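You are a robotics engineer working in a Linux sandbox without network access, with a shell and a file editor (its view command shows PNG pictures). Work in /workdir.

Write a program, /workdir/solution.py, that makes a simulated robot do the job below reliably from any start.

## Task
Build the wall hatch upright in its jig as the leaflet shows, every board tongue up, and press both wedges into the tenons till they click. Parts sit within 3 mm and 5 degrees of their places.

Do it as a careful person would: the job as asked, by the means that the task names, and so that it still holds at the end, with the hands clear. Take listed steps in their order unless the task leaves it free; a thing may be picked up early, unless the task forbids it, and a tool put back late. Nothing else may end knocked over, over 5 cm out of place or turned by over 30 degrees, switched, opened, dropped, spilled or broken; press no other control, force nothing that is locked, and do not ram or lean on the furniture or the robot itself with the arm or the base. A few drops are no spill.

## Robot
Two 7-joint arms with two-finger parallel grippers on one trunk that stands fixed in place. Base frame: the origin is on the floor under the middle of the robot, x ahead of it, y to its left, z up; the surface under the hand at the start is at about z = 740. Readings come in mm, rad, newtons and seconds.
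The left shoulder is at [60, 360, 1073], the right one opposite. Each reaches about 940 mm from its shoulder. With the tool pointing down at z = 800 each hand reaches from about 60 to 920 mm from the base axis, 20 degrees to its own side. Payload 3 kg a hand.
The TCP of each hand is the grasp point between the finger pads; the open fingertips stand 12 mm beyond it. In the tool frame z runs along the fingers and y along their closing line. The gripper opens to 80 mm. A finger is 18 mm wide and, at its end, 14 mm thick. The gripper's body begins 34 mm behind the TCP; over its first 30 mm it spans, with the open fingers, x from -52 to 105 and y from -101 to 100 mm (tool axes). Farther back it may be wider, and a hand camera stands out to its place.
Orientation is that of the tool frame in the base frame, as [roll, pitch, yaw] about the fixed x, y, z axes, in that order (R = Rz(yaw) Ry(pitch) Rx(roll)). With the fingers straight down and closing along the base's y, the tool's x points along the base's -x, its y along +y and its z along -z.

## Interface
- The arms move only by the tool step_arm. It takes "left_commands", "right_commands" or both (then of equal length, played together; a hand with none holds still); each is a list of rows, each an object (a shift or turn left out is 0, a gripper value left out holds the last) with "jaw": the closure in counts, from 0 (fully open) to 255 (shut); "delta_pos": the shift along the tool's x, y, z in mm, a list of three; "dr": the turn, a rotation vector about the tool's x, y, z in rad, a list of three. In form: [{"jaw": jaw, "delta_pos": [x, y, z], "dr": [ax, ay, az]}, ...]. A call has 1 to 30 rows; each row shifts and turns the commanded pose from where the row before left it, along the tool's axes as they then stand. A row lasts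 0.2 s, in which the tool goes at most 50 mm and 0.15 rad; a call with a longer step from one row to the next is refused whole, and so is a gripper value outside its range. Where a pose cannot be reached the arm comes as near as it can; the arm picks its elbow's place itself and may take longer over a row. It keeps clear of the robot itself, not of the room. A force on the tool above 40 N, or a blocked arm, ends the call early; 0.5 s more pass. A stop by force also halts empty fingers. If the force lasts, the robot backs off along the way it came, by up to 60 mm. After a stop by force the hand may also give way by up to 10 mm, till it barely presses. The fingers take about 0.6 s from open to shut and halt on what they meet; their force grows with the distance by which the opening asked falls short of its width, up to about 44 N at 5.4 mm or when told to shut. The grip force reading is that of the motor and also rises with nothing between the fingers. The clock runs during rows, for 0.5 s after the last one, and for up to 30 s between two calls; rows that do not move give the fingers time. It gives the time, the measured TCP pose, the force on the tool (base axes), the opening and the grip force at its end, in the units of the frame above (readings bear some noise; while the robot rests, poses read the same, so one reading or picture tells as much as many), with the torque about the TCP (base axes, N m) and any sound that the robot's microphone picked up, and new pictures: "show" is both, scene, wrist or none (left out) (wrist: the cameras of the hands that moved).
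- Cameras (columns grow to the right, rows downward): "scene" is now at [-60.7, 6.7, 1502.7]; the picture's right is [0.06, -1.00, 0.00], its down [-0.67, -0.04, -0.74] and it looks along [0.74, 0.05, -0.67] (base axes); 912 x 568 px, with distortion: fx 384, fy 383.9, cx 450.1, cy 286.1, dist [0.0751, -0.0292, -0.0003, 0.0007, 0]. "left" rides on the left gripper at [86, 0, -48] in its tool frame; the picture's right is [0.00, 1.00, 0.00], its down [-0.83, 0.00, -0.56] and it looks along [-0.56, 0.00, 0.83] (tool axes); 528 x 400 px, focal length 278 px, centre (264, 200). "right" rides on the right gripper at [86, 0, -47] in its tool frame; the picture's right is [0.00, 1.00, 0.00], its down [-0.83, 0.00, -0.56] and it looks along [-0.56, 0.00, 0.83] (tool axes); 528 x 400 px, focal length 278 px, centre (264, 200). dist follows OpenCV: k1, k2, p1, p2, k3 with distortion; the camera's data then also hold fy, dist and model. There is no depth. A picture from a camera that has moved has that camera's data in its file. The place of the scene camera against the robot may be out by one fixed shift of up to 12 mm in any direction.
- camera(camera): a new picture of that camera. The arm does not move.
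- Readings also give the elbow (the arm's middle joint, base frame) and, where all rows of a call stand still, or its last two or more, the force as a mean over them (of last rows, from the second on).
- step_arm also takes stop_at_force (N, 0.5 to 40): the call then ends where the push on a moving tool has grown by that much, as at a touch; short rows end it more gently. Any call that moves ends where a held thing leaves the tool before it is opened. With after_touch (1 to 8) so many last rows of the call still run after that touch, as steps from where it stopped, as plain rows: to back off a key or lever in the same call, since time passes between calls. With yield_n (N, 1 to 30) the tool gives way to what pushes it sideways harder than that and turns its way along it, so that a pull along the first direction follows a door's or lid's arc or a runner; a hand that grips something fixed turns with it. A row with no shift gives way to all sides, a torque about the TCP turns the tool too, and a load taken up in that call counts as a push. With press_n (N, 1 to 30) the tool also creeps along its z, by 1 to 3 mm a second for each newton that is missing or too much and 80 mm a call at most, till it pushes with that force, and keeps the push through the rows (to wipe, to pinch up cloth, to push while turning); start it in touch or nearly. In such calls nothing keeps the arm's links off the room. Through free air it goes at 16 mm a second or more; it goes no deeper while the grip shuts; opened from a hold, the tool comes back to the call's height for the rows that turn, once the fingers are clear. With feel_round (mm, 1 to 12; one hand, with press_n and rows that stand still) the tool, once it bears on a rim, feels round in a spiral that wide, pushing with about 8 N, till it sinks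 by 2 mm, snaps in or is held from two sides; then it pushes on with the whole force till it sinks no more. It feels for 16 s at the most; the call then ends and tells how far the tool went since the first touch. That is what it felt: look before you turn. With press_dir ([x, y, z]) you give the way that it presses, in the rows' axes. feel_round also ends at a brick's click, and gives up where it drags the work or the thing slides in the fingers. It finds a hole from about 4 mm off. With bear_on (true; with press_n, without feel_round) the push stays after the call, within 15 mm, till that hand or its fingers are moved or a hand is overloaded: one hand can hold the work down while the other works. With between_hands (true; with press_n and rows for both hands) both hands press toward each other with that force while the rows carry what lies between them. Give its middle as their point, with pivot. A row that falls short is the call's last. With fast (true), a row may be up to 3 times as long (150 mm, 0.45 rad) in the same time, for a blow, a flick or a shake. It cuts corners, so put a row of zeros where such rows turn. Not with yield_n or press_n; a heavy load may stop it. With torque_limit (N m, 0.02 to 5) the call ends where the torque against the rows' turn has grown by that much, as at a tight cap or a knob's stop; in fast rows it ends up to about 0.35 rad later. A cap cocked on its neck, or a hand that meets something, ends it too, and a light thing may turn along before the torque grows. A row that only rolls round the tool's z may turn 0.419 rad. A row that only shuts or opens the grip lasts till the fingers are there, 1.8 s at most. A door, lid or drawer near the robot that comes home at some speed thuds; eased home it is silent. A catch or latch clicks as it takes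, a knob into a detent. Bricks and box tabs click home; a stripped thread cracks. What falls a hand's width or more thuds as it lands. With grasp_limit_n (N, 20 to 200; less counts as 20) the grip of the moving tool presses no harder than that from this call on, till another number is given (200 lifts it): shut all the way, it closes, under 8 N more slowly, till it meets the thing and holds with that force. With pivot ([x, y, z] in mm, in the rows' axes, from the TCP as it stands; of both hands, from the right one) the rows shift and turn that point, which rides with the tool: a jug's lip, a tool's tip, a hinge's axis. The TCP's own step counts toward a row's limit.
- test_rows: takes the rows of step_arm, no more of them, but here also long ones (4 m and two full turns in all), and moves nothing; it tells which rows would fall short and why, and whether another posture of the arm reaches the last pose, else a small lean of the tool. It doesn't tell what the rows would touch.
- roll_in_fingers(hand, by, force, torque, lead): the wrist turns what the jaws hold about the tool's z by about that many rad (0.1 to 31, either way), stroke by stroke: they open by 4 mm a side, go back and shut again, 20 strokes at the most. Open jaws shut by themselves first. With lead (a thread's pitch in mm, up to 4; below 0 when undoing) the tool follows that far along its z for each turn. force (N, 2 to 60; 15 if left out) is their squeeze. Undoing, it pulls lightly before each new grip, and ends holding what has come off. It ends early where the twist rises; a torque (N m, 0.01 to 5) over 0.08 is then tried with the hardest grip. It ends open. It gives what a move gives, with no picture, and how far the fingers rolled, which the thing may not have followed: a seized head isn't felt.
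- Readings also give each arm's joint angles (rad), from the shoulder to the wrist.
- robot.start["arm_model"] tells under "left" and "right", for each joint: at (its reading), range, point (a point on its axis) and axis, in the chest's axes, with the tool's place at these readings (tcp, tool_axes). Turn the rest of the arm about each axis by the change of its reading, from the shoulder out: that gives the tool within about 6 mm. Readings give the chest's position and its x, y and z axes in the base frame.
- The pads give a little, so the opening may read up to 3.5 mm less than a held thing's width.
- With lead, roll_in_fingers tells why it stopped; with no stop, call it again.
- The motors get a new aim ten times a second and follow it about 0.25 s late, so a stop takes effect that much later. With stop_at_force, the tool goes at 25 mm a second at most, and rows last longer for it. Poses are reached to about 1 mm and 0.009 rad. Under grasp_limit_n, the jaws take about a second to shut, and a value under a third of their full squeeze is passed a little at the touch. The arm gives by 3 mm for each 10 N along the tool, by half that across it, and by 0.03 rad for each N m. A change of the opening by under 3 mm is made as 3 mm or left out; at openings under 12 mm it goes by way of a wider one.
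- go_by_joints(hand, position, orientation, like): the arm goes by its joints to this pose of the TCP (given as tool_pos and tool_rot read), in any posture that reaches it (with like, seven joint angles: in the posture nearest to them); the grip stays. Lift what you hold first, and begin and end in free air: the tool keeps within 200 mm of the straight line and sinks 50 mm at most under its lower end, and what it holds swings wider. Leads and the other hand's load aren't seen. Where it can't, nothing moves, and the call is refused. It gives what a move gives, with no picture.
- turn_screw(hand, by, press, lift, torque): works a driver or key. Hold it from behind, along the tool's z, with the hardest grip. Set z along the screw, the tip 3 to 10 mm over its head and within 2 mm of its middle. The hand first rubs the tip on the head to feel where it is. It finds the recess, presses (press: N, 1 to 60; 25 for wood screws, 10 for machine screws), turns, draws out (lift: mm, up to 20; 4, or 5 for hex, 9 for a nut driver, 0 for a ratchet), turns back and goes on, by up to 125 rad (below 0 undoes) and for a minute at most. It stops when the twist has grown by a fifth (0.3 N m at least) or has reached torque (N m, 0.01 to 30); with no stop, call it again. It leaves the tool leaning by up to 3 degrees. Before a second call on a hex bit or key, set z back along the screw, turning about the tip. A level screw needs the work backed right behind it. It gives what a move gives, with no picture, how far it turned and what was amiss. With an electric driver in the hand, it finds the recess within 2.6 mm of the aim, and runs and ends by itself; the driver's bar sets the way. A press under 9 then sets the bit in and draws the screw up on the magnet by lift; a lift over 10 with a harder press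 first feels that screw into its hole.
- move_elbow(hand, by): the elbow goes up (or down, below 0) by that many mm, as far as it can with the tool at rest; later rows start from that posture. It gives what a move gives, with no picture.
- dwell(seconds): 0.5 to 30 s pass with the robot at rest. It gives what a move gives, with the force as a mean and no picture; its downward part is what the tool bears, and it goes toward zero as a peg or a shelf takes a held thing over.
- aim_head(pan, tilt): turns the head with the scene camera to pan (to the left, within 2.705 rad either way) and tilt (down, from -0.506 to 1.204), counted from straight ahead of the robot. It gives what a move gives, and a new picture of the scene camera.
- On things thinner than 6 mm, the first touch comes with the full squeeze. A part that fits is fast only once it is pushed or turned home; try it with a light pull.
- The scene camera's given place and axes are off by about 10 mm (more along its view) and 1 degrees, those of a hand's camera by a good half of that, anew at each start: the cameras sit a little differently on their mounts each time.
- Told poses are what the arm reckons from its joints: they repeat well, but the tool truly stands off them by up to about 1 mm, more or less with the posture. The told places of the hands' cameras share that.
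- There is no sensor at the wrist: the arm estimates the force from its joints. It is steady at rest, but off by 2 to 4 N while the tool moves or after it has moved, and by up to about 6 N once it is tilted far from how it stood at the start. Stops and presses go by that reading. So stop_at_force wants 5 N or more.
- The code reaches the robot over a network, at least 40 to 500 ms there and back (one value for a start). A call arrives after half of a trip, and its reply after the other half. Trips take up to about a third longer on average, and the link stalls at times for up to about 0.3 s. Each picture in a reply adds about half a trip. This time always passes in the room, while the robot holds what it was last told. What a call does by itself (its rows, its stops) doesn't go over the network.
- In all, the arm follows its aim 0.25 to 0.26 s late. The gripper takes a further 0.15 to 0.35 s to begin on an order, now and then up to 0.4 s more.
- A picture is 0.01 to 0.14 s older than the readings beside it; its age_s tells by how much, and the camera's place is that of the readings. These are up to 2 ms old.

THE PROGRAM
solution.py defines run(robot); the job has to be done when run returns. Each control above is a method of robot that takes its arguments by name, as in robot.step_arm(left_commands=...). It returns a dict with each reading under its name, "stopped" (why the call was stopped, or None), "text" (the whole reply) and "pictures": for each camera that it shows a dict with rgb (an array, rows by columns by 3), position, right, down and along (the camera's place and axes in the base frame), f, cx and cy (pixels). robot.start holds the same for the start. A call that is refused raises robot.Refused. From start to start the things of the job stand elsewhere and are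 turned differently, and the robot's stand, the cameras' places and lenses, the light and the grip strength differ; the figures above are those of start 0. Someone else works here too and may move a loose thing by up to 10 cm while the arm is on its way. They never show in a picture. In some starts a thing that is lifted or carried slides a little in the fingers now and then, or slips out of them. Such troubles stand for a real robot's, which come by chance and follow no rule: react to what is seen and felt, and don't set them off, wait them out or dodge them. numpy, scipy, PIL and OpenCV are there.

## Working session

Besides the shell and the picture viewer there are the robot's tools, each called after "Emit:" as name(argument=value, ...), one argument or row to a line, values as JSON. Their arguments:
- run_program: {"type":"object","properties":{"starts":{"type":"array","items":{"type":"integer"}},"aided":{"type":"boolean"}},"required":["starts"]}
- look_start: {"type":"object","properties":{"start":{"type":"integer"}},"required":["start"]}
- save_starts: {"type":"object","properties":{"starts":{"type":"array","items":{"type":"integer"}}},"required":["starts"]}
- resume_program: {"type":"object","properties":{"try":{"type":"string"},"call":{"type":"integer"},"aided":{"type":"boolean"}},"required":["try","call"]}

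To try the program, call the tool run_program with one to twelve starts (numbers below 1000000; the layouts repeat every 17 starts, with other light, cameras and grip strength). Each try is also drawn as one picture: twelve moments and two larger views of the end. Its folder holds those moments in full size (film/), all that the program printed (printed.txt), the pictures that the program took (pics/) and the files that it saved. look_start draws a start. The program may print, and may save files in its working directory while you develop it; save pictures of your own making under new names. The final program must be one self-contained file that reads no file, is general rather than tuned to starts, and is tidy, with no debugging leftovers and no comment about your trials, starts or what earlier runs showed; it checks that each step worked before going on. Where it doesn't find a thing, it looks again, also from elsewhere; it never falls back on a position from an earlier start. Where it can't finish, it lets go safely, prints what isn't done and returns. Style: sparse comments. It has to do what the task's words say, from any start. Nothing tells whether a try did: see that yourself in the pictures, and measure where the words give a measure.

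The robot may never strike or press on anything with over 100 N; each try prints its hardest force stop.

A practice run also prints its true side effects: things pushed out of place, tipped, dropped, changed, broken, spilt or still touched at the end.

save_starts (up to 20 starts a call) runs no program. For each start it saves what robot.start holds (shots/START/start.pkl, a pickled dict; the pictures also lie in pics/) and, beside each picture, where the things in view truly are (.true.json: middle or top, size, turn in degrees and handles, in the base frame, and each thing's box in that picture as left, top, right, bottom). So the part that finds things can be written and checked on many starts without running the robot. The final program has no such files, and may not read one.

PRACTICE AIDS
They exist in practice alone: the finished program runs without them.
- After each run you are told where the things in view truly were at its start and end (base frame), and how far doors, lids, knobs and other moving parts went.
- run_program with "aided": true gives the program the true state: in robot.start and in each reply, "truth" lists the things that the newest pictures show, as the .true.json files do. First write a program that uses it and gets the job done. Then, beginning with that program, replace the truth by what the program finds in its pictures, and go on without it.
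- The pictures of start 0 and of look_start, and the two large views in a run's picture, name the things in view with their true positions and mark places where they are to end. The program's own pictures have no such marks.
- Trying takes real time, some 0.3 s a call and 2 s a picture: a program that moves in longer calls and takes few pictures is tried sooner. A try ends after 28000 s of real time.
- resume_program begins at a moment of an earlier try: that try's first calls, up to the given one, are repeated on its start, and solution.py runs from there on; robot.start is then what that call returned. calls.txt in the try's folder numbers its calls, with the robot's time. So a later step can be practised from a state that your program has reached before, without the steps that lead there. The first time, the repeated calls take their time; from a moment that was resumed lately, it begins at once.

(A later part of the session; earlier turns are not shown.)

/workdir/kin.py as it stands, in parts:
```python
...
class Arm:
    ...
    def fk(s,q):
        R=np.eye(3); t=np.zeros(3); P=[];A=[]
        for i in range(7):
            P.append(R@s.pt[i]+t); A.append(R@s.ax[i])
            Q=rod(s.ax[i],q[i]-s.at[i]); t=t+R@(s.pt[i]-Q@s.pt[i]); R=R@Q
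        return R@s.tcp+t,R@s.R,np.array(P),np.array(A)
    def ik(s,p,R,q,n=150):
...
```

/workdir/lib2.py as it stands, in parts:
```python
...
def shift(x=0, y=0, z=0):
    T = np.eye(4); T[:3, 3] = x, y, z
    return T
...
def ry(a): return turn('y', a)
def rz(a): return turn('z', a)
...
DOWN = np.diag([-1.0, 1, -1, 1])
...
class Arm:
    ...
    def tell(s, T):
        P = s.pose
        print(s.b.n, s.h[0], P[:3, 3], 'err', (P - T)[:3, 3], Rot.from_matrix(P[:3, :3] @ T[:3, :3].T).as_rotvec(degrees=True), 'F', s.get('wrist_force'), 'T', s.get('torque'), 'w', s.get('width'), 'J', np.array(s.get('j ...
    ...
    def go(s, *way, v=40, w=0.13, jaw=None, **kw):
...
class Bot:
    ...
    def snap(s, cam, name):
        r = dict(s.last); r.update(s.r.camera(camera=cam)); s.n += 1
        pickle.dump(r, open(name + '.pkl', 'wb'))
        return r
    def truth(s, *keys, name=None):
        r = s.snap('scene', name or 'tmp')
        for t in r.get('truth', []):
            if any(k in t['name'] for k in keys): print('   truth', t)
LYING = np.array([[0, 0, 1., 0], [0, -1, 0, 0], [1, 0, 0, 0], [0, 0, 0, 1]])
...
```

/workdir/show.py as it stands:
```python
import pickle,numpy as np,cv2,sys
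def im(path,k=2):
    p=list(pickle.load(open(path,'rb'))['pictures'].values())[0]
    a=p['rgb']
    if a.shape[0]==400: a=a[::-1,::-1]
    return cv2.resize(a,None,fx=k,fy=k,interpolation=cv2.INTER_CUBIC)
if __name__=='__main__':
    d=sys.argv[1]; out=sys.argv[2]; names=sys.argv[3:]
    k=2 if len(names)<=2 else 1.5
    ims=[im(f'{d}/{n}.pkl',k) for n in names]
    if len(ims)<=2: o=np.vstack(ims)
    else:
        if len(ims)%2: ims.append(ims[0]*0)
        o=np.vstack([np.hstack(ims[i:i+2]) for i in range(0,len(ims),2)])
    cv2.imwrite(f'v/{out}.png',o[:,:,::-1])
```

Emit:
run_program(
  starts=[0],
  aided=true,
)

```text
start 0: the program ran to its end; ended at 187 s after 74 calls; force stops 0; side effects: none; picture: runs/008_start0/film.png
truly, at the start (base frame, mm): tongued rail middle [807.0, 203.0, 760.0], turned -5.0 degrees; grooved rail middle [801.0, 440.0, 757.0], turned 8.0 degrees; grooved stile middle [786.0, 277.0, 753.0], turned -89.0 degrees; grooved stile middle [835.0, 350.0, 753.0], turned -91.0 degrees; pale hatch board middle [645.0, -305.0, 769.0], turned -90.0 degrees; pale hatch board middle [695.0, -305.0, 769.0], turned -90.0 degrees; pale hatch board middle [795.0, -305.0, 769.0], turned -90.0 degrees; pale hatch board middle [845.0, -305.0, 769.0], turned -90.0 degrees; slotted hatch board middle [745.0, -305.0, 769.0], turned -90.0 degrees; pale hatch board middle [895.0, -305.0, 769.0], turned -90.0 degrees; tenon wedge middle [660.0, 25.0, 765.0], turned -90.0 degrees; tenon wedge middle [660.0, -25.0, 765.0], turned -90.0 degrees
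truly, at the end (base frame, mm): tongued rail middle [785.0, 0.0, 772.0], turned -90.0 degrees; grooved rail middle [801.0, 440.0, 757.0], turned 8.0 degrees; grooved stile middle [837.0, 251.0, 753.0], turned -87.0 degrees; grooved stile middle [758.0, -187.0, 753.0], turned -92.0 degrees; pale hatch board middle [794.0, -7.0, 806.0], turned -90.0 degrees; pale hatch board middle [711.0, -16.0, 746.0], turned -88.0 degrees; pale hatch board middle [795.0, -311.0, 769.0], turned -90.0 degrees; pale hatch board middle [845.0, -313.0, 769.0], turned -90.0 degrees; slotted hatch board middle [745.0, -322.0, 769.0], turned -90.0 degrees; pale hatch board middle [895.0, -305.0, 769.0], turned -90.0 degrees; tenon wedge middle [660.0, 25.0, 765.0], turned -90.0 degrees; tenon wedge middle [660.0, -25.0, 765.0], turned -90.0 degrees
 0.15  0.61 -0.12  1.88  0.26  0.67  1.42]  
67 r [ 783.6  -57.8 1075.2] err [ -1.4 -32.8  41.2] [-0.02  0.03  0.3 ] F [-0.9, -0.1, -0.2] T [0.11, -0.16, -0.09] w 11.4 J [ 0.4   1.01 -0.08  0.5   0.15  1.6   1.93]  {'right hand out of reach, approached as far as the arm can': 'row 16 (row 16: the arm is stretched; short by 34.0 mm and 0.0 rad)'}
69 r [ 785.3  -25.  1015.4] err [0.3 0.  0.4] [-0.02 -0.09 -0.23] F [-0.1, -0.5, -1.2] T [0.07, 0.03, -0.13] w 11.4 J [ 0.41  1.04 -0.01  0.59  0.09  1.47  1.98]  
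70 r [785.7 -25.  846.8] err [0.7 0.  0.8] [-0.02 -0.09 -0.23] F [0.1, 0.0, 0.1] T [-0.02, 0.07, -0.1] w 11.4 J [ 0.42  1.12 -0.01  0.88  0.1   1.1   1.95]  
71 r grip 30.4 0.0 [0.0, 0.0, 0.3] {'left_mean force': [0.99, 0.34, 2.37], 'right_mean force': [-0.05, 0.04, 0.27]}
72 r [ 784.4  -24.7 1027.8] err [ -0.6   0.3 -57.2] [ 0.1  -0.32 -0.19] F [-0.5, 0.1, -1.1] T [-0.09, -0.09, -0.05] w 30.4 J [ 0.42  1.09 -0.02  0.48  0.09  1.53  1.98]  {'right hand out of reach, approached as far as the arm can': 'row 5 (row 5: the arm is stretched; short by 19.0 mm and 0.0 rad)'}
   truth {'name': 'grooved stile', 'centre': [837.0, 251.0, 753.0], 'size': [34.0, 26.0, 281.0], 'yaw': -87.0, 'tilt': 90, 'foot_top_z': [740.0, 766.0]}
   truth {'name': 'grooved stile', 'centre': [758.0, -187.0, 753.0], 'size': [34.0, 26.0, 281.0], 'yaw': -92.0, 'tilt': 90, 'foot_top_z': [740.0, 766.0]}
   truth {'name': 'pale hatch board', 'centre': [794.0, -7.0, 806.0], 'size': [204.0, 12.0, 42.0], 'yaw': -90.0, 'tilt': 28, 'foot_top_z': [785.0, 828.0]}
   truth {'name': 'pale hatch board', 'centre': [711.0, -16.0, 746.0], 'size': [204.0, 12.0, 42.0], 'yaw': -88.0, 'tilt': 90, 'foot_top_z': [740.0, 752.0]}
   truth {'name': 'pale hatch board', 'centre': [795.0, -311.0, 769.0], 'size': [204.0, 12.0, 42.0], 'yaw': -90.0, 'tilt': 0, 'foot_top_z': [748.0, 789.0]}
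   truth {'name': 'pale hatch board', 'centre': [845.0, -313.0, 769.0], 'size': [204.0, 12.0, 42.0], 'yaw': -90.0, 'tilt': 0, 'foot_top_z': [748.0, 789.0]}
   truth {'name': 'slotted hatch board', 'centre': [745.0, -322.0, 769.0], 'size': [204.0, 12.0, 42.0], 'yaw': -90.0, 'tilt': 0, 'foot_top_z': [748.0, 789.0]}
   truth {'name': 'pale hatch board', 'centre': [895.0, -305.0, 769.0], 'size': [204.0, 12.0, 42.0], 'yaw': -90.0, 'tilt': 0, 'foot_top_z': [748.0, 789.0]}
74 r [ 785.1 -330.8 1085. ] err [ 0.1 -0.8  0. ] [-0.02 -0.09 -0.23] F [-2.2, -1.0, -0.4] T [0.19, -0.24, -0.12] w 30.4 J [ 0.05  0.59 -0.04  1.19  0.11  1.36  1.56]
```

```bash
cd /workdir && cut -c1-330 runs/008_start0/printed.txt
```

```text
1 r [ 449.7 -449.7 1030.2] err [-0.3  0.3  0.2] [ 0.03 -0.06  0.03] F [0.0, 0.1, 0.5] T [0.01, 0.05, -0.05] w 80.0 J [-0.06 -0.41 -0.16  2.6  -0.08  0.94 -0.16]  
3 l [805.9 203.6 814.8] err [-1.1  0.6  0.8] [-0.18  0.19  0.23] F [1.1, 0.8, -0.4] T [0.01, 0.06, 0.26] w 40.1 J [ 0.07  0.88  0.15  1.54 -0.34  0.4  -2.78]  
4 l [806.4 203.8 764.8] err [-0.6  0.8  0.8] [-0.18  0.19  0.23] F [-0.7, 1.5, 0.1] T [-0.32, -0.11, 0.09] w 40.1 J [ 0.11  0.98  0.1   1.49 -0.32  0.34 -2.79]  
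5 l grip 25.6 44.1 [-1.3, 0.9, 2.0] {'left_mean force': [-0.46, 0.99, 0.37], 'right_mean force': [0.27, -0.43, 0.37]}
6 l [806.2 204.1 824.7] err [-0.8  1.1  0.7] [-0.18  0.19  0.23] F [-0.1, 0.5, 0.6] T [0.06, -0.01, 0.14] w 25.6 J [ 0.08  0.86  0.14  1.55 -0.32  0.41 -2.8 ]  
8 l [785.6   0.5 804.8] err [0.6 0.5 0.8] [-0.11  0.3   0.39] F [1.3, 0.6, 0.4] T [-0.04, -0.01, 0.11] w 25.6 J [ 0.65  1.24 -0.5   0.9   0.93  1.06  1.61]  
9 l [785.    0.1 776.8] err [0.  0.1 3.8] [-0.28  0.09  0.19] F [-2.3, 0.0, 4.7] T [-0.22, -0.2, -0.08] w 25.6 J [ 0.63  1.3  -0.48  0.86  0.93  1.04  1.6 ]  
10 l grip 44.6 0.0 [-1.4, 1.3, 1.3] {'left_mean force': [-1.42, 1.14, 1.41], 'right_mean force': [0.3, -1.37, 0.34]}
11 l [784.8   1.  844.4] err [-0.2  1.   1.4] [0.   0.03 0.09] F [-0.5, 1.4, 2.4] T [-0.03, -0.02, 0.23] w 44.6 J [ 0.66  1.16 -0.5   0.95  0.89  1.09  1.62]  
   truth {'name': 'tongued rail', 'centre': [785.0, 0.0, 772.0], 'size': [280.0, 26.0, 40.0], 'yaw': -90.0, 'tilt': 0, 'foot_top_z': [752.0, 791.0]}
14 l [699.3 250.8 901.7] err [-0.7  0.8  1.7] [0.09 0.   0.4 ] F [-1.3, 1.9, -0.4] T [-0.14, -0.28, 0.24] w 44.6 J [ 0.21  0.5  -0.04  1.82  0.03  0.82 -2.98]  
15 l [774.7 278.1 806.4] err [-0.8   1.28  0.9 ] [0.09 0.   0.03] F [-0.7, 1.0, -0.1] T [-0.12, -0.18, 0.24] w 41.6 J [ 0.16  0.87 -0.05  1.46  0.05  0.82 -3.04]  
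16 l [774.5 277.9 777.9] err [-1.    1.08 22.4 ] [0.02 0.   0.03] F [-0.7, 0.5, 1.8] T [-0.2, -0.15, 0.15] w 41.6 J [ 0.15  0.92 -0.04  1.44  0.05  0.78 -3.04] stopped in row 3 (left hand): the force on the tool changed by as much as was asked; the commanded pose now lies on the row's line, as far along as the tool got {'stopped
17 l grip 0.0 32.4 [-2.0, 0.9, 2.4] {'left_mean force': [-1.63, 0.72, 2.82], 'right_mean force': [-0.38, -1.01, 0.15]}
18 l [774.1 277.9 837.5] err [-0.4  0.  -0.4] [ 0.01 -0.11  0.4 ] F [0.0, 1.4, 0.7] T [0.02, -0.01, 0.25] w 0.0 J [ 0.14  0.81 -0.04  1.47  0.03  0.86 -3.02]  
19 l [740.4 139.3 939.4] err [ 0.4 -0.7 -0.6] [ 0.22 -0.14  0.29] F [-0.1, 1.6, -0.2] T [-0.16, -0.05, -0.09] w 0.0 J [ 0.67  0.54 -0.38  1.86 -0.35  0.37 -2.19]  
20 l [750.5 112.1 949.5] err [ 0.5  0.1 -0.5] [ 0.04 -0.1   0.44] F [1.2, -0.2, -1.0] T [-0.15, -0.04, 0.22] w 0.0 J [ 1.33  1.   -1.17  1.91 -0.61 -0.06 -1.47]  
21 l [761.  112.  948.9] err [ 1.   0.  -1.1] [-0.22  0.01  0.34] F [2.6, -1.7, -1.1] T [-0.03, 0.04, 0.31] w 0.0 J [ 1.31  1.   -1.03  1.78 -2.05  0.57 -0.05]  
22 l [783.5 111.9 919.5] err [ 1.  -0.1 -0.5] [0.   0.01 0.08] F [2.2, -0.4, -0.8] T [-0.05, -0.03, 0.12] w 0.0 J [ 1.22  1.07 -0.97  1.71 -2.38  0.61  0.25]  
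23 l [783.6 112.8 882.3] err [ 1.1  0.8 -0.7] [0.01 0.01 0.08] F [1.2, -2.1, -1.0] T [-0.14, -0.04, 0.33] w 0.0 J [ 1.19  1.13 -0.93  1.68 -2.35  0.65  0.25]  
24 l grip 59.3 0.1 [1.3, -2.1, -1.0] {'left_mean force': [1.28, -2.13, -0.99], 'right_mean force': [0.46, -0.47, 0.09]}
25 l [713.3 111.9 882.6] err [ 0.8 -0.1 -0.4] [0.01 0.01 0.2 ] F [3.7, -2.2, -0.7] T [-0.02, 0.06, 0.27] w 59.3 J [ 1.38  1.04 -0.96  1.94 -2.33  0.74  0.29]  
   truth {'name': 'grooved stile', 'centre': [837.0, 251.0, 753.0], 'size': [34.0, 26.0, 281.0], 'yaw': -87.0, 'tilt': 90, 'foot_top_z': [740.0, 766.0]}
   truth {'name': 'grooved stile', 'centre': [835.0, 350.0, 753.0], 'size': [34.0, 26.0, 281.0], 'yaw': -91.0, 'tilt': 90, 'foot_top_z': [740.0, 766.0]}
27 l [691.2 111.5 919.8] err [ 1.2 -0.5 -0.2] [0.01 0.02 0.33] F [1.4, -1.3, -2.1] T [0.13, -0.09, 0.27] w 59.3 J [ 1.39  0.87 -1.14  1.96 -1.48  0.05 -0.67]  
28 l [660.7 139.7 939.9] err [ 0.7 -0.3 -0.1] [-0.23  0.15  0.2 ] F [-0.4, -0.5, -0.4] T [-0.03, -0.16, 0.08] w 59.3 J [ 0.73  0.34 -0.39  2.13 -0.6   0.32 -1.95]  
29 l [700.1 300.2 899.9] err [ 0.1  0.2 -0.1] [0.09 0.23 0.17] F [-1.9, -0.5, 2.0] T [0.02, -0.18, 0.02] w 59.3 J [ 0.15  0.49 -0.06  1.85  0.04  0.81 -3.07]  
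30 l [823.9 350.5 804.6] err [-0.6   0.32 -0.9 ] [-0.2   0.06  0.03] F [-2.4, -0.4, 0.6] T [0.03, -0.29, 0.2] w 42.4 J [ 0.05  1.03 -0.06  1.14  0.06  0.96 -3.17]  
31 l [823.5 350.4 754.5] err [-1.    0.22 -1.  ] [-0.21  0.    0.08] F [-0.5, 1.3, 1.7] T [-0.1, -0.2, 0.27] w 42.4 J [ 0.04  1.14 -0.04  1.09  0.05  0.91 -3.17]  
32 l grip 33.6 44.3 [-0.7, 1.4, 2.1] {'left_mean force': [-0.57, 1.44, 1.89], 'right_mean force': [0.42, -0.86, -0.4]}
33 l [824.6 350.7 815.7] err [0.1  0.52 0.2 ] [-0.21 -0.05  0.08] F [0.3, 1.8, 0.2] T [-0.27, -0.18, 0.08] w 33.6 J [ 0.06  1.02 -0.07  1.15  0.08  0.98 -3.18]  
34 l [586.8 221.6 899.8] err [  6.8 191.6  -0.2] [35.09  4.31  7.71] F [-1.3, -0.6, 0.1] T [0.07, -0.11, 0.18] w 33.6 J [-1.26  1.72  1.59  2.2  -1.46  1.3  -3.64]  {'left hand out of reach, approached as far as the arm can': 'row 18 (row 18: joint 2, 7 at its end (1 is at the shoulder); short by 6.0 mm and 0.052 rad)'}
[[  0.99   0.03  -0.15 610.28]
 [  0.15  -0.42   0.9  102.81]
 [ -0.03  -0.91  -0.42 952.55]
 [  0.     0.     0.     1.  ]]
36 r [618.6  58.  973.9] err [0.96 0.02 0.46] [-0.13  0.07 -0.21] F [-1.5, 4.3, -1.7] T [-0.18, -0.02, -0.11] w 40.1 J [-0.19  0.67  0.77  1.81  1.03  0.78 -3.63]  
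39 r [611.5 102.5 952.4] err [ 1.22 -0.31 -0.15] [-0.13  0.07 -0.1 ] F [-1.3, 3.9, -1.7] T [-0.26, 0.04, -0.07] w 40.1 J [-0.1   0.75  0.77  1.75  1.03  0.7  -3.63]  
40 r grip 13.9 43.9 [-1.5, 4.1, -1.7] {'left_mean force': [-0.37, 1.08, 1.04], 'right_mean force': [-1.33, 3.88, -1.74]}
41 l grip 59.7 0.1 [-0.1, 0.8, 2.2] {'left_mean force': [-0.07, 0.97, 1.64], 'right_mean force': [-1.46, 4.0, -1.82]}
42 l [583.5 244.6 954.4] err [-16.5 -55.4   4.4] [-24.79  -0.11   8.71] F [-1.2, 1.8, 0.7] T [-0.28, -0.18, 0.17] w 59.7 J [-1.29  1.72  1.71  2.21 -1.38  1.41 -3.65]  {'left hand out of reach, approached as far as the arm can': 'row 3 (row 3: joint 2, 7 at its end (1 is at the shoulder); short by 25.0 mm and 0.105 rad)'}
43 r [ 669.2 -110.9 1070.5] err [-115.8    5.1   18.5] [-0.12 -0.03 58.72] F [-0.1, -0.5, -0.4] T [0.01, -0.01, -0.1] w 0.0 J [ 0.15  0.35  0.28  1.61 -0.1   1.19 -2.14] stopped in row 14 (right hand): the held thing left the tool; the commanded pose is now the measured one {'stopped in row 14 (right hand)': 'the held thing left
   truth {'name': 'grooved stile', 'centre': [837.0, 251.0, 753.0], 'size': [34.0, 26.0, 281.0], 'yaw': -87.0, 'tilt': 90, 'foot_top_z': [740.0, 766.0]}
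   truth {'name': 'grooved stile', 'centre': [758.0, -189.0, 758.0], 'size': [34.0, 26.0, 281.0], 'yaw': -91.0, 'tilt': 88, 'foot_top_z': [739.0, 776.0]}
46 r [ 785.4 -115.5 1014.3] err [ 0.4  0.5 -0.7] [ 0.11  0.02 -0.13] F [-0.9, 0.0, 0.4] T [-0.03, -0.02, -0.07] w 0.0 J [ 0.27  0.81  0.1   1.01 -0.07  1.33 -1.22]  
47 r grip 40.1 0.0 [-0.9, -0.3, 0.3] {'left_mean force': [0.3, 1.15, 1.93], 'right_mean force': [-1.01, -0.16, 0.47]}
48 r [ 785.4 -115.8 1059.6] err [ 0.4  0.2 -0.4] [ 0.11  0.02 -0.01] F [-1.1, -0.7, -0.2] T [0.07, -0.02, -0.17] w 40.1 J [ 0.27  0.81  0.1   0.88 -0.07  1.45 -1.22]  
   truth {'name': 'grooved stile', 'centre': [837.0, 251.0, 753.0], 'size': [34.0, 26.0, 281.0], 'yaw': -87.0, 'tilt': 90, 'foot_top_z': [740.0, 766.0]}
   truth {'name': 'grooved stile', 'centre': [758.0, -187.0, 753.0], 'size': [34.0, 26.0, 281.0], 'yaw': -92.0, 'tilt': 90, 'foot_top_z': [740.0, 766.0]}
50 r [ 700.4 -329.5  950.4] err [0.4 0.5 0.4] [ 0.17  0.03 -0.1 ] F [-0.9, -0.6, 0.2] T [0.04, -0.11, 0.06] w 40.1 J [ 0.35  0.43 -0.34  1.83  0.18  0.91  1.5 ]  
51 r [ 645.5 -330.1  820.4] err [ 0.5 -0.1  0.4] [ 0.27 -0.03  0.01] F [0.0, -0.4, -1.4] T [0.05, -0.05, -0.06] w 30.0 J [ 0.3   0.52 -0.26  2.07  0.4   0.59  1.32]  
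52 r [ 645.7 -329.5  775.7] err [0.7 0.5 0.7] [0.21 0.09 0.02] F [-0.3, 0.3, 0.2] T [-0.08, 0.04, -0.05] w 30.0 J [ 0.27  0.62 -0.21  2.04  0.44  0.52  1.28]  
53 r grip 11.4 44.1 [-0.4, 0.5, 0.3] {'left_mean force': [0.47, 1.33, 0.42], 'right_mean force': [-0.32, 0.26, 0.22]}
54 r [ 645.4 -329.   825.5] err [0.4 1.  0.5] [0.21 0.09 0.02] F [-0.2, 0.1, -1.1] T [-0.08, 0.01, -0.06] w 11.4 J [ 0.3   0.51 -0.26  2.07  0.39  0.6   1.32]  
55 r [ 782.8  -58.3 1077. ] err [ -2.2 -33.3  43. ] [0.21 0.15 0.31] F [0.2, 0.2, -1.8] T [0.01, 0.09, 0.03] w 11.4 J [ 0.42  1.   -0.16  0.5   0.22  1.61  1.92]  {'right hand out of reach, approached as far as the arm can': 'row 17 (row 17: the arm is stretched; short by 34.0 mm and 0.0 rad)'}
57 r [ 785.9  -25.6 1014.6] err [ 0.9 -0.6 -0.4] [-0.3  -0.09 -0.11] F [-0.9, 0.2, -1.7] T [-0.06, -0.15, 0.05] w 11.4 J [ 0.44  1.06 -0.08  0.56  0.14  1.49  1.97]  
58 r [787.5 -25.6 819. ] err [ 2.5 -0.6  9. ] [ 0.21 -0.32 -0.02] F [0.4, -1.0, 1.1] T [0.14, 0.01, -0.09] w 11.4 J [ 0.48  1.18 -0.13  0.85  0.22  1.08  1.9 ] stopped in row 7 (right hand): the force on the tool changed by as much as was asked; the commanded pose now lies on the row's line, as far along as the tool got {'stoppe
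59 r grip 30.6 0.1 [0.8, -0.6, 0.3] {'left_mean force': [-0.54, 1.24, 0.05], 'right_mean force': [0.55, -0.65, 0.66]}
60 r [ 784.6  -26.1 1027.7] err [ -0.4  -1.1 -57.3] [ 0.1  -0.09 -0.11] F [0.3, -0.9, -0.6] T [0.17, 0.07, -0.19] w 30.4 J [ 0.44  1.08 -0.09  0.49  0.16  1.53  1.97]  {'right hand out of reach, approached as far as the arm can': 'row 6 (row 6: the arm is stretched; short by 19.0 mm and 0.0 rad)'}
   truth {'name': 'grooved stile', 'centre': [837.0, 251.0, 753.0], 'size': [34.0, 26.0, 281.0], 'yaw': -87.0, 'tilt': 90, 'foot_top_z': [740.0, 766.0]}
   truth {'name': 'grooved stile', 'centre': [758.0, -187.0, 753.0], 'size': [34.0, 26.0, 281.0], 'yaw': -92.0, 'tilt': 90, 'foot_top_z': [740.0, 766.0]}
   truth {'name': 'pale hatch board', 'centre': [794.0, -7.0, 806.0], 'size': [204.0, 12.0, 42.0], 'yaw': -90.0, 'tilt': 28, 'foot_top_z': [785.0, 828.0]}
   truth {'name': 'pale hatch board', 'centre': [695.0, -315.0, 769.0], 'size': [204.0, 12.0, 42.0], 'yaw': -90.0, 'tilt': 0, 'foot_top_z': [748.0, 789.0]}
   truth {'name': 'pale hatch board', 'centre': [795.0, -311.0, 769.0], 'size': [204.0, 12.0, 42.0], 'yaw': -90.0, 'tilt': 0, 'foot_top_z': [748.0, 789.0]}
   truth {'name': 'pale hatch board', 'centre': [845.0, -313.0, 769.0], 'size': [204.0, 12.0, 42.0], 'yaw': -90.0, 'tilt': 0, 'foot_top_z': [748.0, 789.0]}
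   truth {'name': 'slotted hatch board', 'centre': [745.0, -322.0, 769.0], 'size': [204.0, 12.0, 42.0], 'yaw': -90.0, 'tilt': 0, 'foot_top_z': [748.0, 789.0]}
   truth {'name': 'pale hatch board', 'centre': [895.0, -305.0, 769.0], 'size': [204.0, 12.0, 42.0], 'yaw': -90.0, 'tilt': 0, 'foot_top_z': [748.0, 789.0]}
62 r [ 784.8 -329.6 1085.1] err [-0.2  0.4  0.1] [ 0.1  -0.09 -0.11] F [-0.7, -0.9, -1.0] T [0.04, -0.18, -0.05] w 30.4 J [ 0.12  0.59 -0.15  1.19  0.18  1.36  1.53]  
63 r [ 694.5 -330.5  820.2] err [-0.5 -0.5  0.2] [ 0.1  -0.09  0.  ] F [0.6, 0.0, -1.5] T [0.0, 0.12, -0.14] w 30.4 J [ 0.14  0.62 -0.11  1.88  0.26  0.66  1.42]  
64 r [ 695.  -330.5  775.5] err [ 0.  -0.5  0.5] [ 0.1  -0.09  0.  ] F [-0.3, 0.3, -1.3] T [-0.03, -0.01, -0.1] w 30.4 J [ 0.13  0.71 -0.1   1.85  0.28  0.59  1.4 ]  
65 r grip 11.4 43.5 [-0.2, 0.0, -1.1] {'left_mean force': [-0.57, 0.86, 1.7], 'right_mean force': [-0.28, 0.07, -1.14]}
66 r [ 694.7 -330.   825.2] err [-0.3  0.   0.2] [ 0.1  -0.09  0.  ] F [-0.4, -0.8, -1.7] T [0.12, 0.02, -0.16] w 11.4 J [ 0.15  0.61 -0.12  1.88  0.26  0.67  1.42]  
67 r [ 783.6  -57.8 1075.2] err [ -1.4 -32.8  41.2] [-0.02  0.03  0.3 ] F [-0.9, -0.1, -0.2] T [0.11, -0.16, -0.09] w 11.4 J [ 0.4   1.01 -0.08  0.5   0.15  1.6   1.93]  {'right hand out of reach, approached as far as the arm can': 'row 16 (row 16: the arm is stretched; short by 34.0 mm and 0.0 rad)'}
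69 r [ 785.3  -25.  1015.4] err [0.3 0.  0.4] [-0.02 -0.09 -0.23] F [-0.1, -0.5, -1.2] T [0.07, 0.03, -0.13] w 11.4 J [ 0.41  1.04 -0.01  0.59  0.09  1.47  1.98]  
70 r [785.7 -25.  846.8] err [0.7 0.  0.8] [-0.02 -0.09 -0.23] F [0.1, 0.0, 0.1] T [-0.02, 0.07, -0.1] w 11.4 J [ 0.42  1.12 -0.01  0.88  0.1   1.1   1.95]  
71 r grip 30.4 0.0 [0.0, 0.0, 0.3] {'left_mean force': [0.99, 0.34, 2.37], 'right_mean force': [-0.05, 0.04, 0.27]}
72 r [ 784.4  -24.7 1027.8] err [ -0.6   0.3 -57.2] [ 0.1  -0.32 -0.19] F [-0.5, 0.1, -1.1] T [-0.09, -0.09, -0.05] w 30.4 J [ 0.42  1.09 -0.02  0.48  0.09  1.53  1.98]  {'right hand out of reach, approached as far as the arm can': 'row 5 (row 5: the arm is stretched; short by 19.0 mm and 0.0 rad)'}
   truth {'name': 'grooved stile', 'centre': [837.0, 251.0, 753.0], 'size': [34.0, 26.0, 281.0], 'yaw': -87.0, 'tilt': 90, 'foot_top_z': [740.0, 766.0]}
   truth {'name': 'grooved stile', 'centre': [758.0, -187.0, 753.0], 'size': [34.0, 26.0, 281.0], 'yaw': -92.0, 'tilt': 90, 'foot_top_z': [740.0, 766.0]}
   truth {'name': 'pale hatch board', 'centre': [794.0, -7.0, 806.0], 'size': [204.0, 12.0, 42.0], 'yaw': -90.0, 'tilt': 28, 'foot_top_z': [785.0, 828.0]}
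   truth {'name': 'pale hatch board', 'centre': [711.0, -16.0, 746.0], 'size': [204.0, 12.0, 42.0], 'yaw': -88.0, 'tilt': 90, 'foot_top_z': [740.0, 752.0]}
   truth {'name': 'pale hatch board', 'centre': [795.0, -311.0, 769.0], 'size': [204.0, 12.0, 42.0], 'yaw': -90.0, 'tilt': 0, 'foot_top_z': [748.0, 789.0]}
   truth {'name': 'pale hatch board', 'centre': [845.0, -313.0, 769.0], 'size': [204.0, 12.0, 42.0], 'yaw': -90.0, 'tilt': 0, 'foot_top_z': [748.0, 789.0]}
   truth {'name': 'slotted hatch board', 'centre': [745.0, -322.0, 769.0], 'size': [204.0, 12.0, 42.0], 'yaw': -90.0, 'tilt': 0, 'foot_top_z': [748.0, 789.0]}
   truth {'name': 'pale hatch board', 'centre': [895.0, -305.0, 769.0], 'size': [204.0, 12.0, 42.0], 'yaw': -90.0, 'tilt': 0, 'foot_top_z': [748.0, 789.0]}
74 r [ 785.1 -330.8 1085. ] err [ 0.1 -0.8  0. ] [-0.02 -0.09 -0.23] F [-2.2, -1.0, -0.4] T [0.19, -0.24, -0.12] w 30.4 J [ 0.05  0.59 -0.04  1.19  0.11  1.36  1.56]  
```

View /workdir/runs/008_start0/film.png

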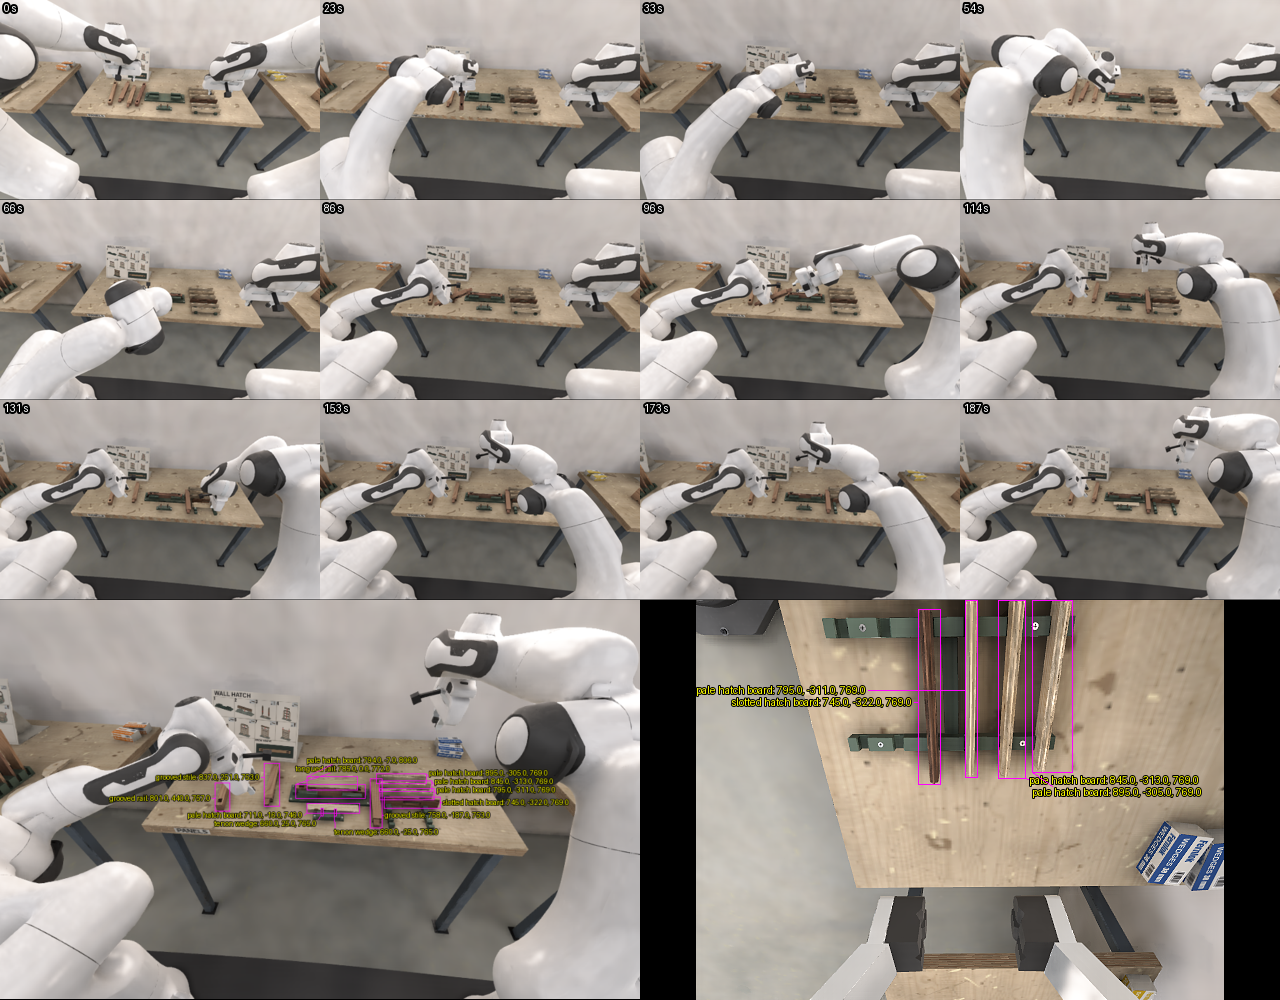

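```bash
cd /workdir && sed -n '12,18p;40,46p' runs/008_start0/calls.txt | cut -c1-250; grep -E '^43 r' runs/008_start0/printed.txt; python3 show.py runs/008_start0 a h0 b0 
```

```text
12 33.2 s camera
13 40.1 s step_arm
14 42.9 s step_arm
15 44.7 s step_arm
16 47.4 s step_arm
17 49.3 s step_arm
18 50.9 s step_arm
40 100.6 s step_arm
41 102.0 s step_arm
42 103.3 s step_arm
43 106.9 s step_arm
44 107.2 s camera
45 107.6 s camera
46 113.8 s step_arm
43 r [ 669.2 -110.9 1070.5] err [-115.8    5.1   18.5] [-0.12 -0.03 58.72] F [-0.1, -0.5, -0.4] T [0.01, -0.01, -0.1] w 0.0 J [ 0.15  0.35  0.28  1.61 -0.1   1.19 -2.14] stopped in row 14 (right hand): the held thing left the tool; the commanded pose is now the measured one {'stopped in row 14 (right hand)': 'the held thing left the tool; the commanded pose is now the measured one'}
```

View /workdir/v/a.png

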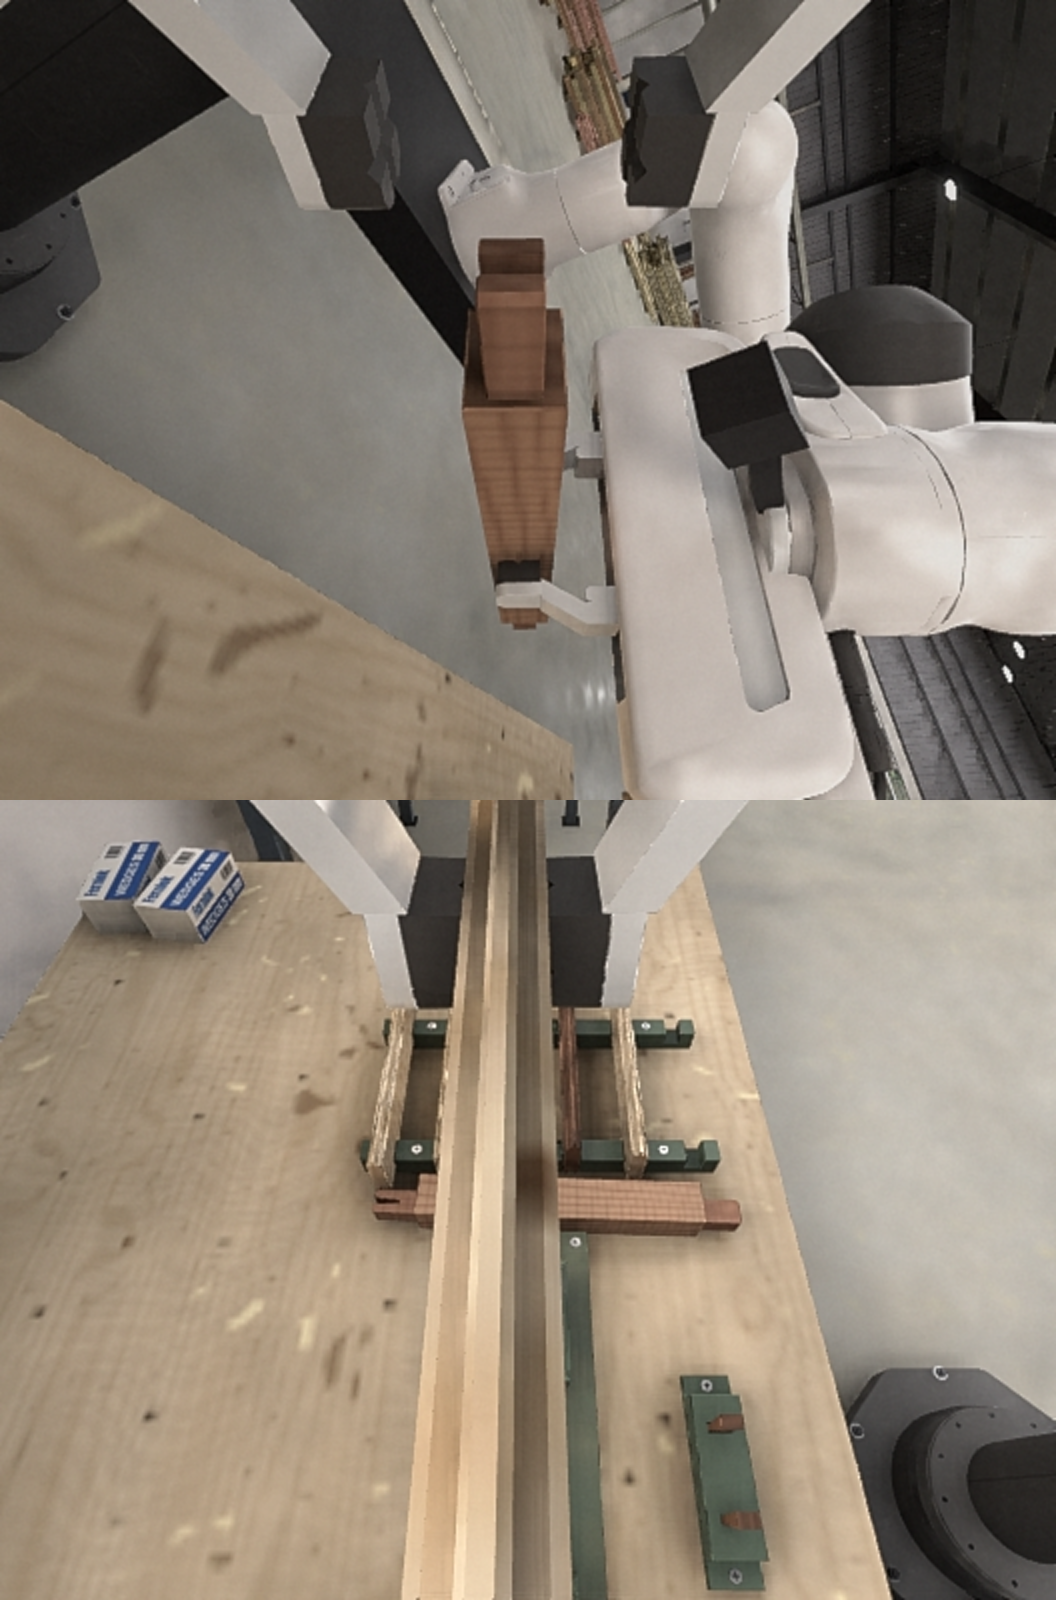

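```bash
cd /workdir && cat > simik.py <<'E'
import numpy as np
import kin
from lib2 import *
from kin import L as KL, Rr as KR
def pitched(x, y, z, yaw, pitch): return shift(x, y, z) @ rz(yaw) @ ry(-pitch) @ rz(180) @ DOWN
def fkT(K,q):
    p,R,_,_=K.fk(q); T=shift(*p); T[:3,:3]=R; return T
def follow(K,q,*way,W=np.ones(7),pull=0,q0=None,trace=None):
    q=np.array(q,float); A=fkT(K,q); worst=0
    for B in way:
        rv=Rot.from_matrix(A[:3,:3].T@B[:3,:3]).as_rotvec(); d=B[:3,3]-A[:3,3]
        n=int(max(1,np.linalg.norm(d)/15,np.linalg.norm(rv)/.05))
        for i in range(1,n+1):
            p=A[:3,3]+d*i/n; R=A[:3,:3]@Rot.from_rotvec(rv*i/n).as_matrix()
            if pull:
                t,T,P,X=K.fk(q); J=np.vstack([np.cross(X,t-P).T,300*X.T])
                nv=np.linalg.svd(J)[2][-1]; q=np.clip(q+nv*(nv@(q0-q))*pull,K.lo,K.hi)
            q,e=K.ik(p,R,q,30); worst=max(worst,e)
            if trace is not None: trace.append(q)
        A=B
    return q,worst
if __name__=='__main__':
  for pull in (0,.02,.1):
    q=[0.14,0.81,-0.04,1.47,0.03,0.86,-3.02]
    print('pull',pull)
    for way,ref in [([pitched(740,200,900,0,0),pitched(740,140,940,15,30)],[.67,.54,-.38,1.86,-.35,.37,-2.19]),
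      ([pitched(750,112,950,15,60)],[1.33,1.,-1.17,1.91,-.61,-.06,-1.47]),([pitched(760,112,950,10,90)],[1.31,1.,-1.03,1.78,-2.05,.57,-.05]),
      ([pitched(782,112,883,0,90)],[1.19,1.13,-.93,1.68,-2.35,.65,.25]),([pitched(712,112,883,0,90)],[1.38,1.04,-.96,1.94,-2.33,.74,.29]),
      ([pitched(690,112,920,15,60)],[1.39,.87,-1.14,1.96,-1.48,.05,-.67]),([pitched(660,140,940,15,30)],[.73,.34,-.39,2.13,-.6,.32,-1.95]),
      ([pitched(650,200,940,0,0),pitched(700,300,900,0,0)],[.15,.49,-.06,1.85,.04,.81,-3.07])]:
        q,e=follow(KL,q,*way,pull=pull,q0=KL.at); print(q,np.array(ref),round(e,1))
E
python3 simik.py
```

```text
pull 0
[ 0.66  0.53 -0.37  1.86 -0.35  0.37 -2.2 ] [ 0.67  0.54 -0.38  1.86 -0.35  0.37 -2.19] 0.0
[ 1.33  0.99 -1.17  1.91 -0.66 -0.06 -1.44] [ 1.33  1.   -1.17  1.91 -0.61 -0.06 -1.47] 0.0
[ 1.44  1.73 -1.26  1.78  1.09 -0.34 -2.46] [ 1.31  1.   -1.03  1.78 -2.05  0.57 -0.05] 0.0
[ 1.26  1.73 -1.15  1.63  0.88 -0.58 -2.34] [ 1.19  1.13 -0.93  1.68 -2.35  0.65  0.25] 6.2
[ 1.5   1.73 -1.14  1.94  0.82 -0.58 -2.17] [ 1.38  1.04 -0.96  1.94 -2.33  0.74  0.29] 14.1
[ 1.53  1.09 -1.1   2.13  0.43 -0.17 -2.3 ] [ 1.39  0.87 -1.14  1.96 -1.48  0.05 -0.67] 0.0
[ 1.34  0.55 -0.95  2.16  0.26  0.26 -2.57] [ 0.73  0.34 -0.39  2.13 -0.6   0.32 -1.95] 0.0
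[ 0.68  0.6  -0.66  1.83  0.46  0.87 -3.34] [ 0.15  0.49 -0.06  1.85  0.04  0.81 -3.07] 0.0
pull 0.02
[ 0.46  0.51 -0.16  1.85 -0.56  0.41 -2.06] [ 0.67  0.54 -0.38  1.86 -0.35  0.37 -2.19] 0.0
[ 0.95  0.65 -0.67  1.79 -1.55  0.3  -0.92] [ 1.33  1.   -1.17  1.91 -0.61 -0.06 -1.47] 0.0
[ 1.04  0.75 -0.66  1.83 -2.2   0.81 -0.22] [ 1.31  1.   -1.03  1.78 -2.05  0.57 -0.05] 0.0
[ 0.93  0.9  -0.59  1.73 -2.47  0.84  0.03] [ 1.19  1.13 -0.93  1.68 -2.35  0.65  0.25] 0.0
[ 1.03  0.76 -0.57  2.   -2.47  0.98  0.03] [ 1.38  1.04 -0.96  1.94 -2.33  0.74  0.29] 0.0
[ 0.88  0.51 -0.48  1.97 -1.79  0.46 -0.71] [ 1.39  0.87 -1.14  1.96 -1.48  0.05 -0.67] 0.0
[ 0.47  0.32 -0.12  2.12 -0.78  0.37 -1.83] [ 0.73  0.34 -0.39  2.13 -0.6   0.32 -1.95] 0.0
[-0.13  0.5   0.24  1.85 -0.16  0.81 -2.95] [ 0.15  0.49 -0.06  1.85  0.04  0.81 -3.07] 0.0
pull 0.1
[ 0.15  0.52  0.2   1.82 -0.84  0.5  -1.9 ] [ 0.67  0.54 -0.38  1.86 -0.35  0.37 -2.19] 0.0
[ 0.47  0.54 -0.09  1.8  -1.75  0.54 -0.95] [ 1.33  1.   -1.17  1.91 -0.61 -0.06 -1.47] 0.0
[ 0.6   0.62 -0.15  1.86 -2.35  1.01 -0.39] [ 1.31  1.   -1.03  1.78 -2.05  0.57 -0.05] 0.0
[ 0.58  0.79 -0.18  1.77 -2.6   0.99 -0.18] [ 1.19  1.13 -0.93  1.68 -2.35  0.65  0.25] 0.0
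[ 0.66  0.66 -0.19  2.03 -2.57  1.11 -0.14] [ 1.38  1.04 -0.96  1.94 -2.33  0.74  0.29] 0.0
[ 0.51  0.46 -0.07  1.99 -1.88  0.61 -0.77] [ 1.39  0.87 -1.14  1.96 -1.48  0.05 -0.67] 0.0
[ 0.19  0.33  0.17  2.1  -0.92  0.43 -1.74] [ 0.73  0.34 -0.39  2.13 -0.6   0.32 -1.95] 0.0
[-0.35  0.54  0.49  1.84 -0.33  0.84 -2.84] [ 0.15  0.49 -0.06  1.85  0.04  0.81 -3.07] 0.0
```

```bash
cd /workdir && sed -i 's/        print(s.b.n, s.h\[0\], P\[:3, 3\], .err.*/        print(s.b.n, s.h[0], P[:3, 3].round(1), "e", (P - T)[:3, 3].round(1), round(np.degrees(Rot.from_matrix(P[:3, :3] @ T[:3, :3].T).magnitude()), 1), "F", s.get("wrist_force"), "w", s.get("width"), "J", np.array(s.get("joint angles")), str(s.extra() or "")[:150])/; s/if k not in s.b.keys and k != .truth. and .allow. not in k/if k not in s.b.keys and k != "truth" and "allow" not in k and "mean" not in k/' lib2.py && sed -i "s/print('   truth', t)/print('   truth', t['name'], t['centre'], t['yaw'], t['tilt'])/" lib2.py && cat > exp7.py <<'E'
def run(robot):
    b = Bot(robot); L, R = b.L, b.R
    b.snap('right', 'a0')
    b.last = robot.dwell(seconds=5); R.tell(R.aim)
    b.snap('right', 'a1')
    R.go(shift(600, -100, 1070) @ rz(180) @ DOWN)
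    b.snap('right', 'a2')
    b.last = robot.dwell(seconds=5); R.tell(R.aim)
    b.snap('right', 'a3')
    for i in range(1, 7):
        R.go(shift(600 + 30 * i, -100 - 2.5 * i, 1070) @ rz(180 - 15 * i) @ DOWN)
    b.snap('right', 'a4')
    b.truth('stile')
E
cat lib2.py exp7.py > solution.py
```

```text
(no output)
```

Emit:
resume_program(
  try="008_start0",
  call=42,
  aided=true,
)

```text
start 0: the program ran to its end; ended at 130 s after 15 calls; force stops 0; side effects: none; picture: runs/009_start0/film.png
truly, at the start (base frame, mm): tongued rail middle [807.0, 203.0, 760.0], turned -5.0 degrees; grooved rail middle [801.0, 440.0, 757.0], turned 8.0 degrees; grooved stile middle [786.0, 277.0, 753.0], turned -89.0 degrees; grooved stile middle [835.0, 350.0, 753.0], turned -91.0 degrees; pale hatch board middle [645.0, -305.0, 769.0], turned -90.0 degrees; pale hatch board middle [695.0, -305.0, 769.0], turned -90.0 degrees; pale hatch board middle [795.0, -305.0, 769.0], turned -90.0 degrees; pale hatch board middle [845.0, -305.0, 769.0], turned -90.0 degrees; slotted hatch board middle [745.0, -305.0, 769.0], turned -90.0 degrees; pale hatch board middle [895.0, -305.0, 769.0], turned -90.0 degrees; tenon wedge middle [660.0, 25.0, 765.0], turned -90.0 degrees; tenon wedge middle [660.0, -25.0, 765.0], turned -90.0 degrees
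truly, at the end (base frame, mm): tongued rail middle [785.0, 0.0, 772.0], turned -90.0 degrees; grooved rail middle [801.0, 440.0, 757.0], turned 8.0 degrees; grooved stile middle [837.0, 251.0, 753.0], turned -87.0 degrees; grooved stile middle [604.0, -248.0, 761.0], turned -176.0 degrees; pale hatch board middle [645.0, -305.0, 769.0], turned -90.0 degrees; pale hatch board middle [695.0, -305.0, 769.0], turned -90.0 degrees; pale hatch board middle [795.0, -305.0, 769.0], turned -90.0 degrees; pale hatch board middle [845.0, -305.0, 769.0], turned -90.0 degrees; slotted hatch board middle [745.0, -305.0, 769.0], turned -90.0 degrees; pale hatch board middle [895.0, -305.0, 769.0], turned -90.0 degrees; tenon wedge middle [660.0, 25.0, 765.0], turned -90.0 degrees; tenon wedge middle [660.0, -25.0, 765.0], turned -90.0 degrees
1 r [611.4 103.8 952.5] e [ 0.1 -0.1  0. ] 0.0 F [-0.9, 3.8, -2.2] w 13.9 J [-0.09  0.75  0.77  1.75  1.02  0.69 -3.63] 
3 r [ 599.5 -101.8 1069.6] e [-0.5 -1.8 -0.4] 0.3 F [-0.4, -0.9, -1.4] w 13.9 J [ 0.11  0.16  0.36  1.88 -0.06  1.11 -2.65] 
4 r [ 599.5 -101.6 1069.5] e [-0.5 -1.6 -0.5] 0.3 F [-0.3, -1.0, -1.5] w 13.7 J [ 0.11  0.16  0.36  1.88 -0.06  1.11 -2.65] 
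6 r [ 629.9 -103.3 1069.8] e [-0.1 -0.8 -0.2] 0.3 F [-1.3, 0.2, 0.3] w 0.0 J [ 0.13  0.25  0.33  1.76 -0.09  1.15 -2.4 ] {'stopped in row 4 (right hand)': 'the held thing left the tool; the commanded pose is now the measured one'}
7 r [ 659.9 -105.4 1070. ] e [-0.1 -0.4  0. ] 0.2 F [-0.2, 0.0, -0.6] w 0.0 J [ 0.15  0.33  0.29  1.64 -0.1   1.19 -2.15] 
8 r [ 689.9 -108.  1070. ] e [-0.1 -0.5  0. ] 0.3 F [-0.1, -0.7, -1.2] w 0.0 J [ 0.18  0.42  0.25  1.51 -0.11  1.22 -1.91] 
9 r [ 719.5 -110.2 1070.3] e [-0.5 -0.2  0.3] 0.1 F [0.7, 0.0, -1.2] w 0.0 J [ 0.21  0.52  0.2   1.35 -0.1   1.28 -1.68] 
10 r [ 750.2 -112.8 1069.9] e [ 0.2 -0.3 -0.1] 0.1 F [-1.4, -1.1, -0.2] w 0.0 J [ 0.24  0.63  0.16  1.16 -0.09  1.36 -1.44] 
11 r [ 779.5 -115.  1069.8] e [-0.5  0.  -0.2] 0.3 F [-0.8, 0.2, -1.3] w 0.0 J [ 0.27  0.79  0.11  0.9  -0.08  1.46 -1.21] 
   truth grooved stile [837.0, 251.0, 753.0] -87.0 90
   truth grooved stile [604.0, -248.0, 761.0] -176.0 90
```

```bash
cd /workdir && python3 show.py runs/009_start0 a a0 a1 a2 a3
```

```text
(no output)
```

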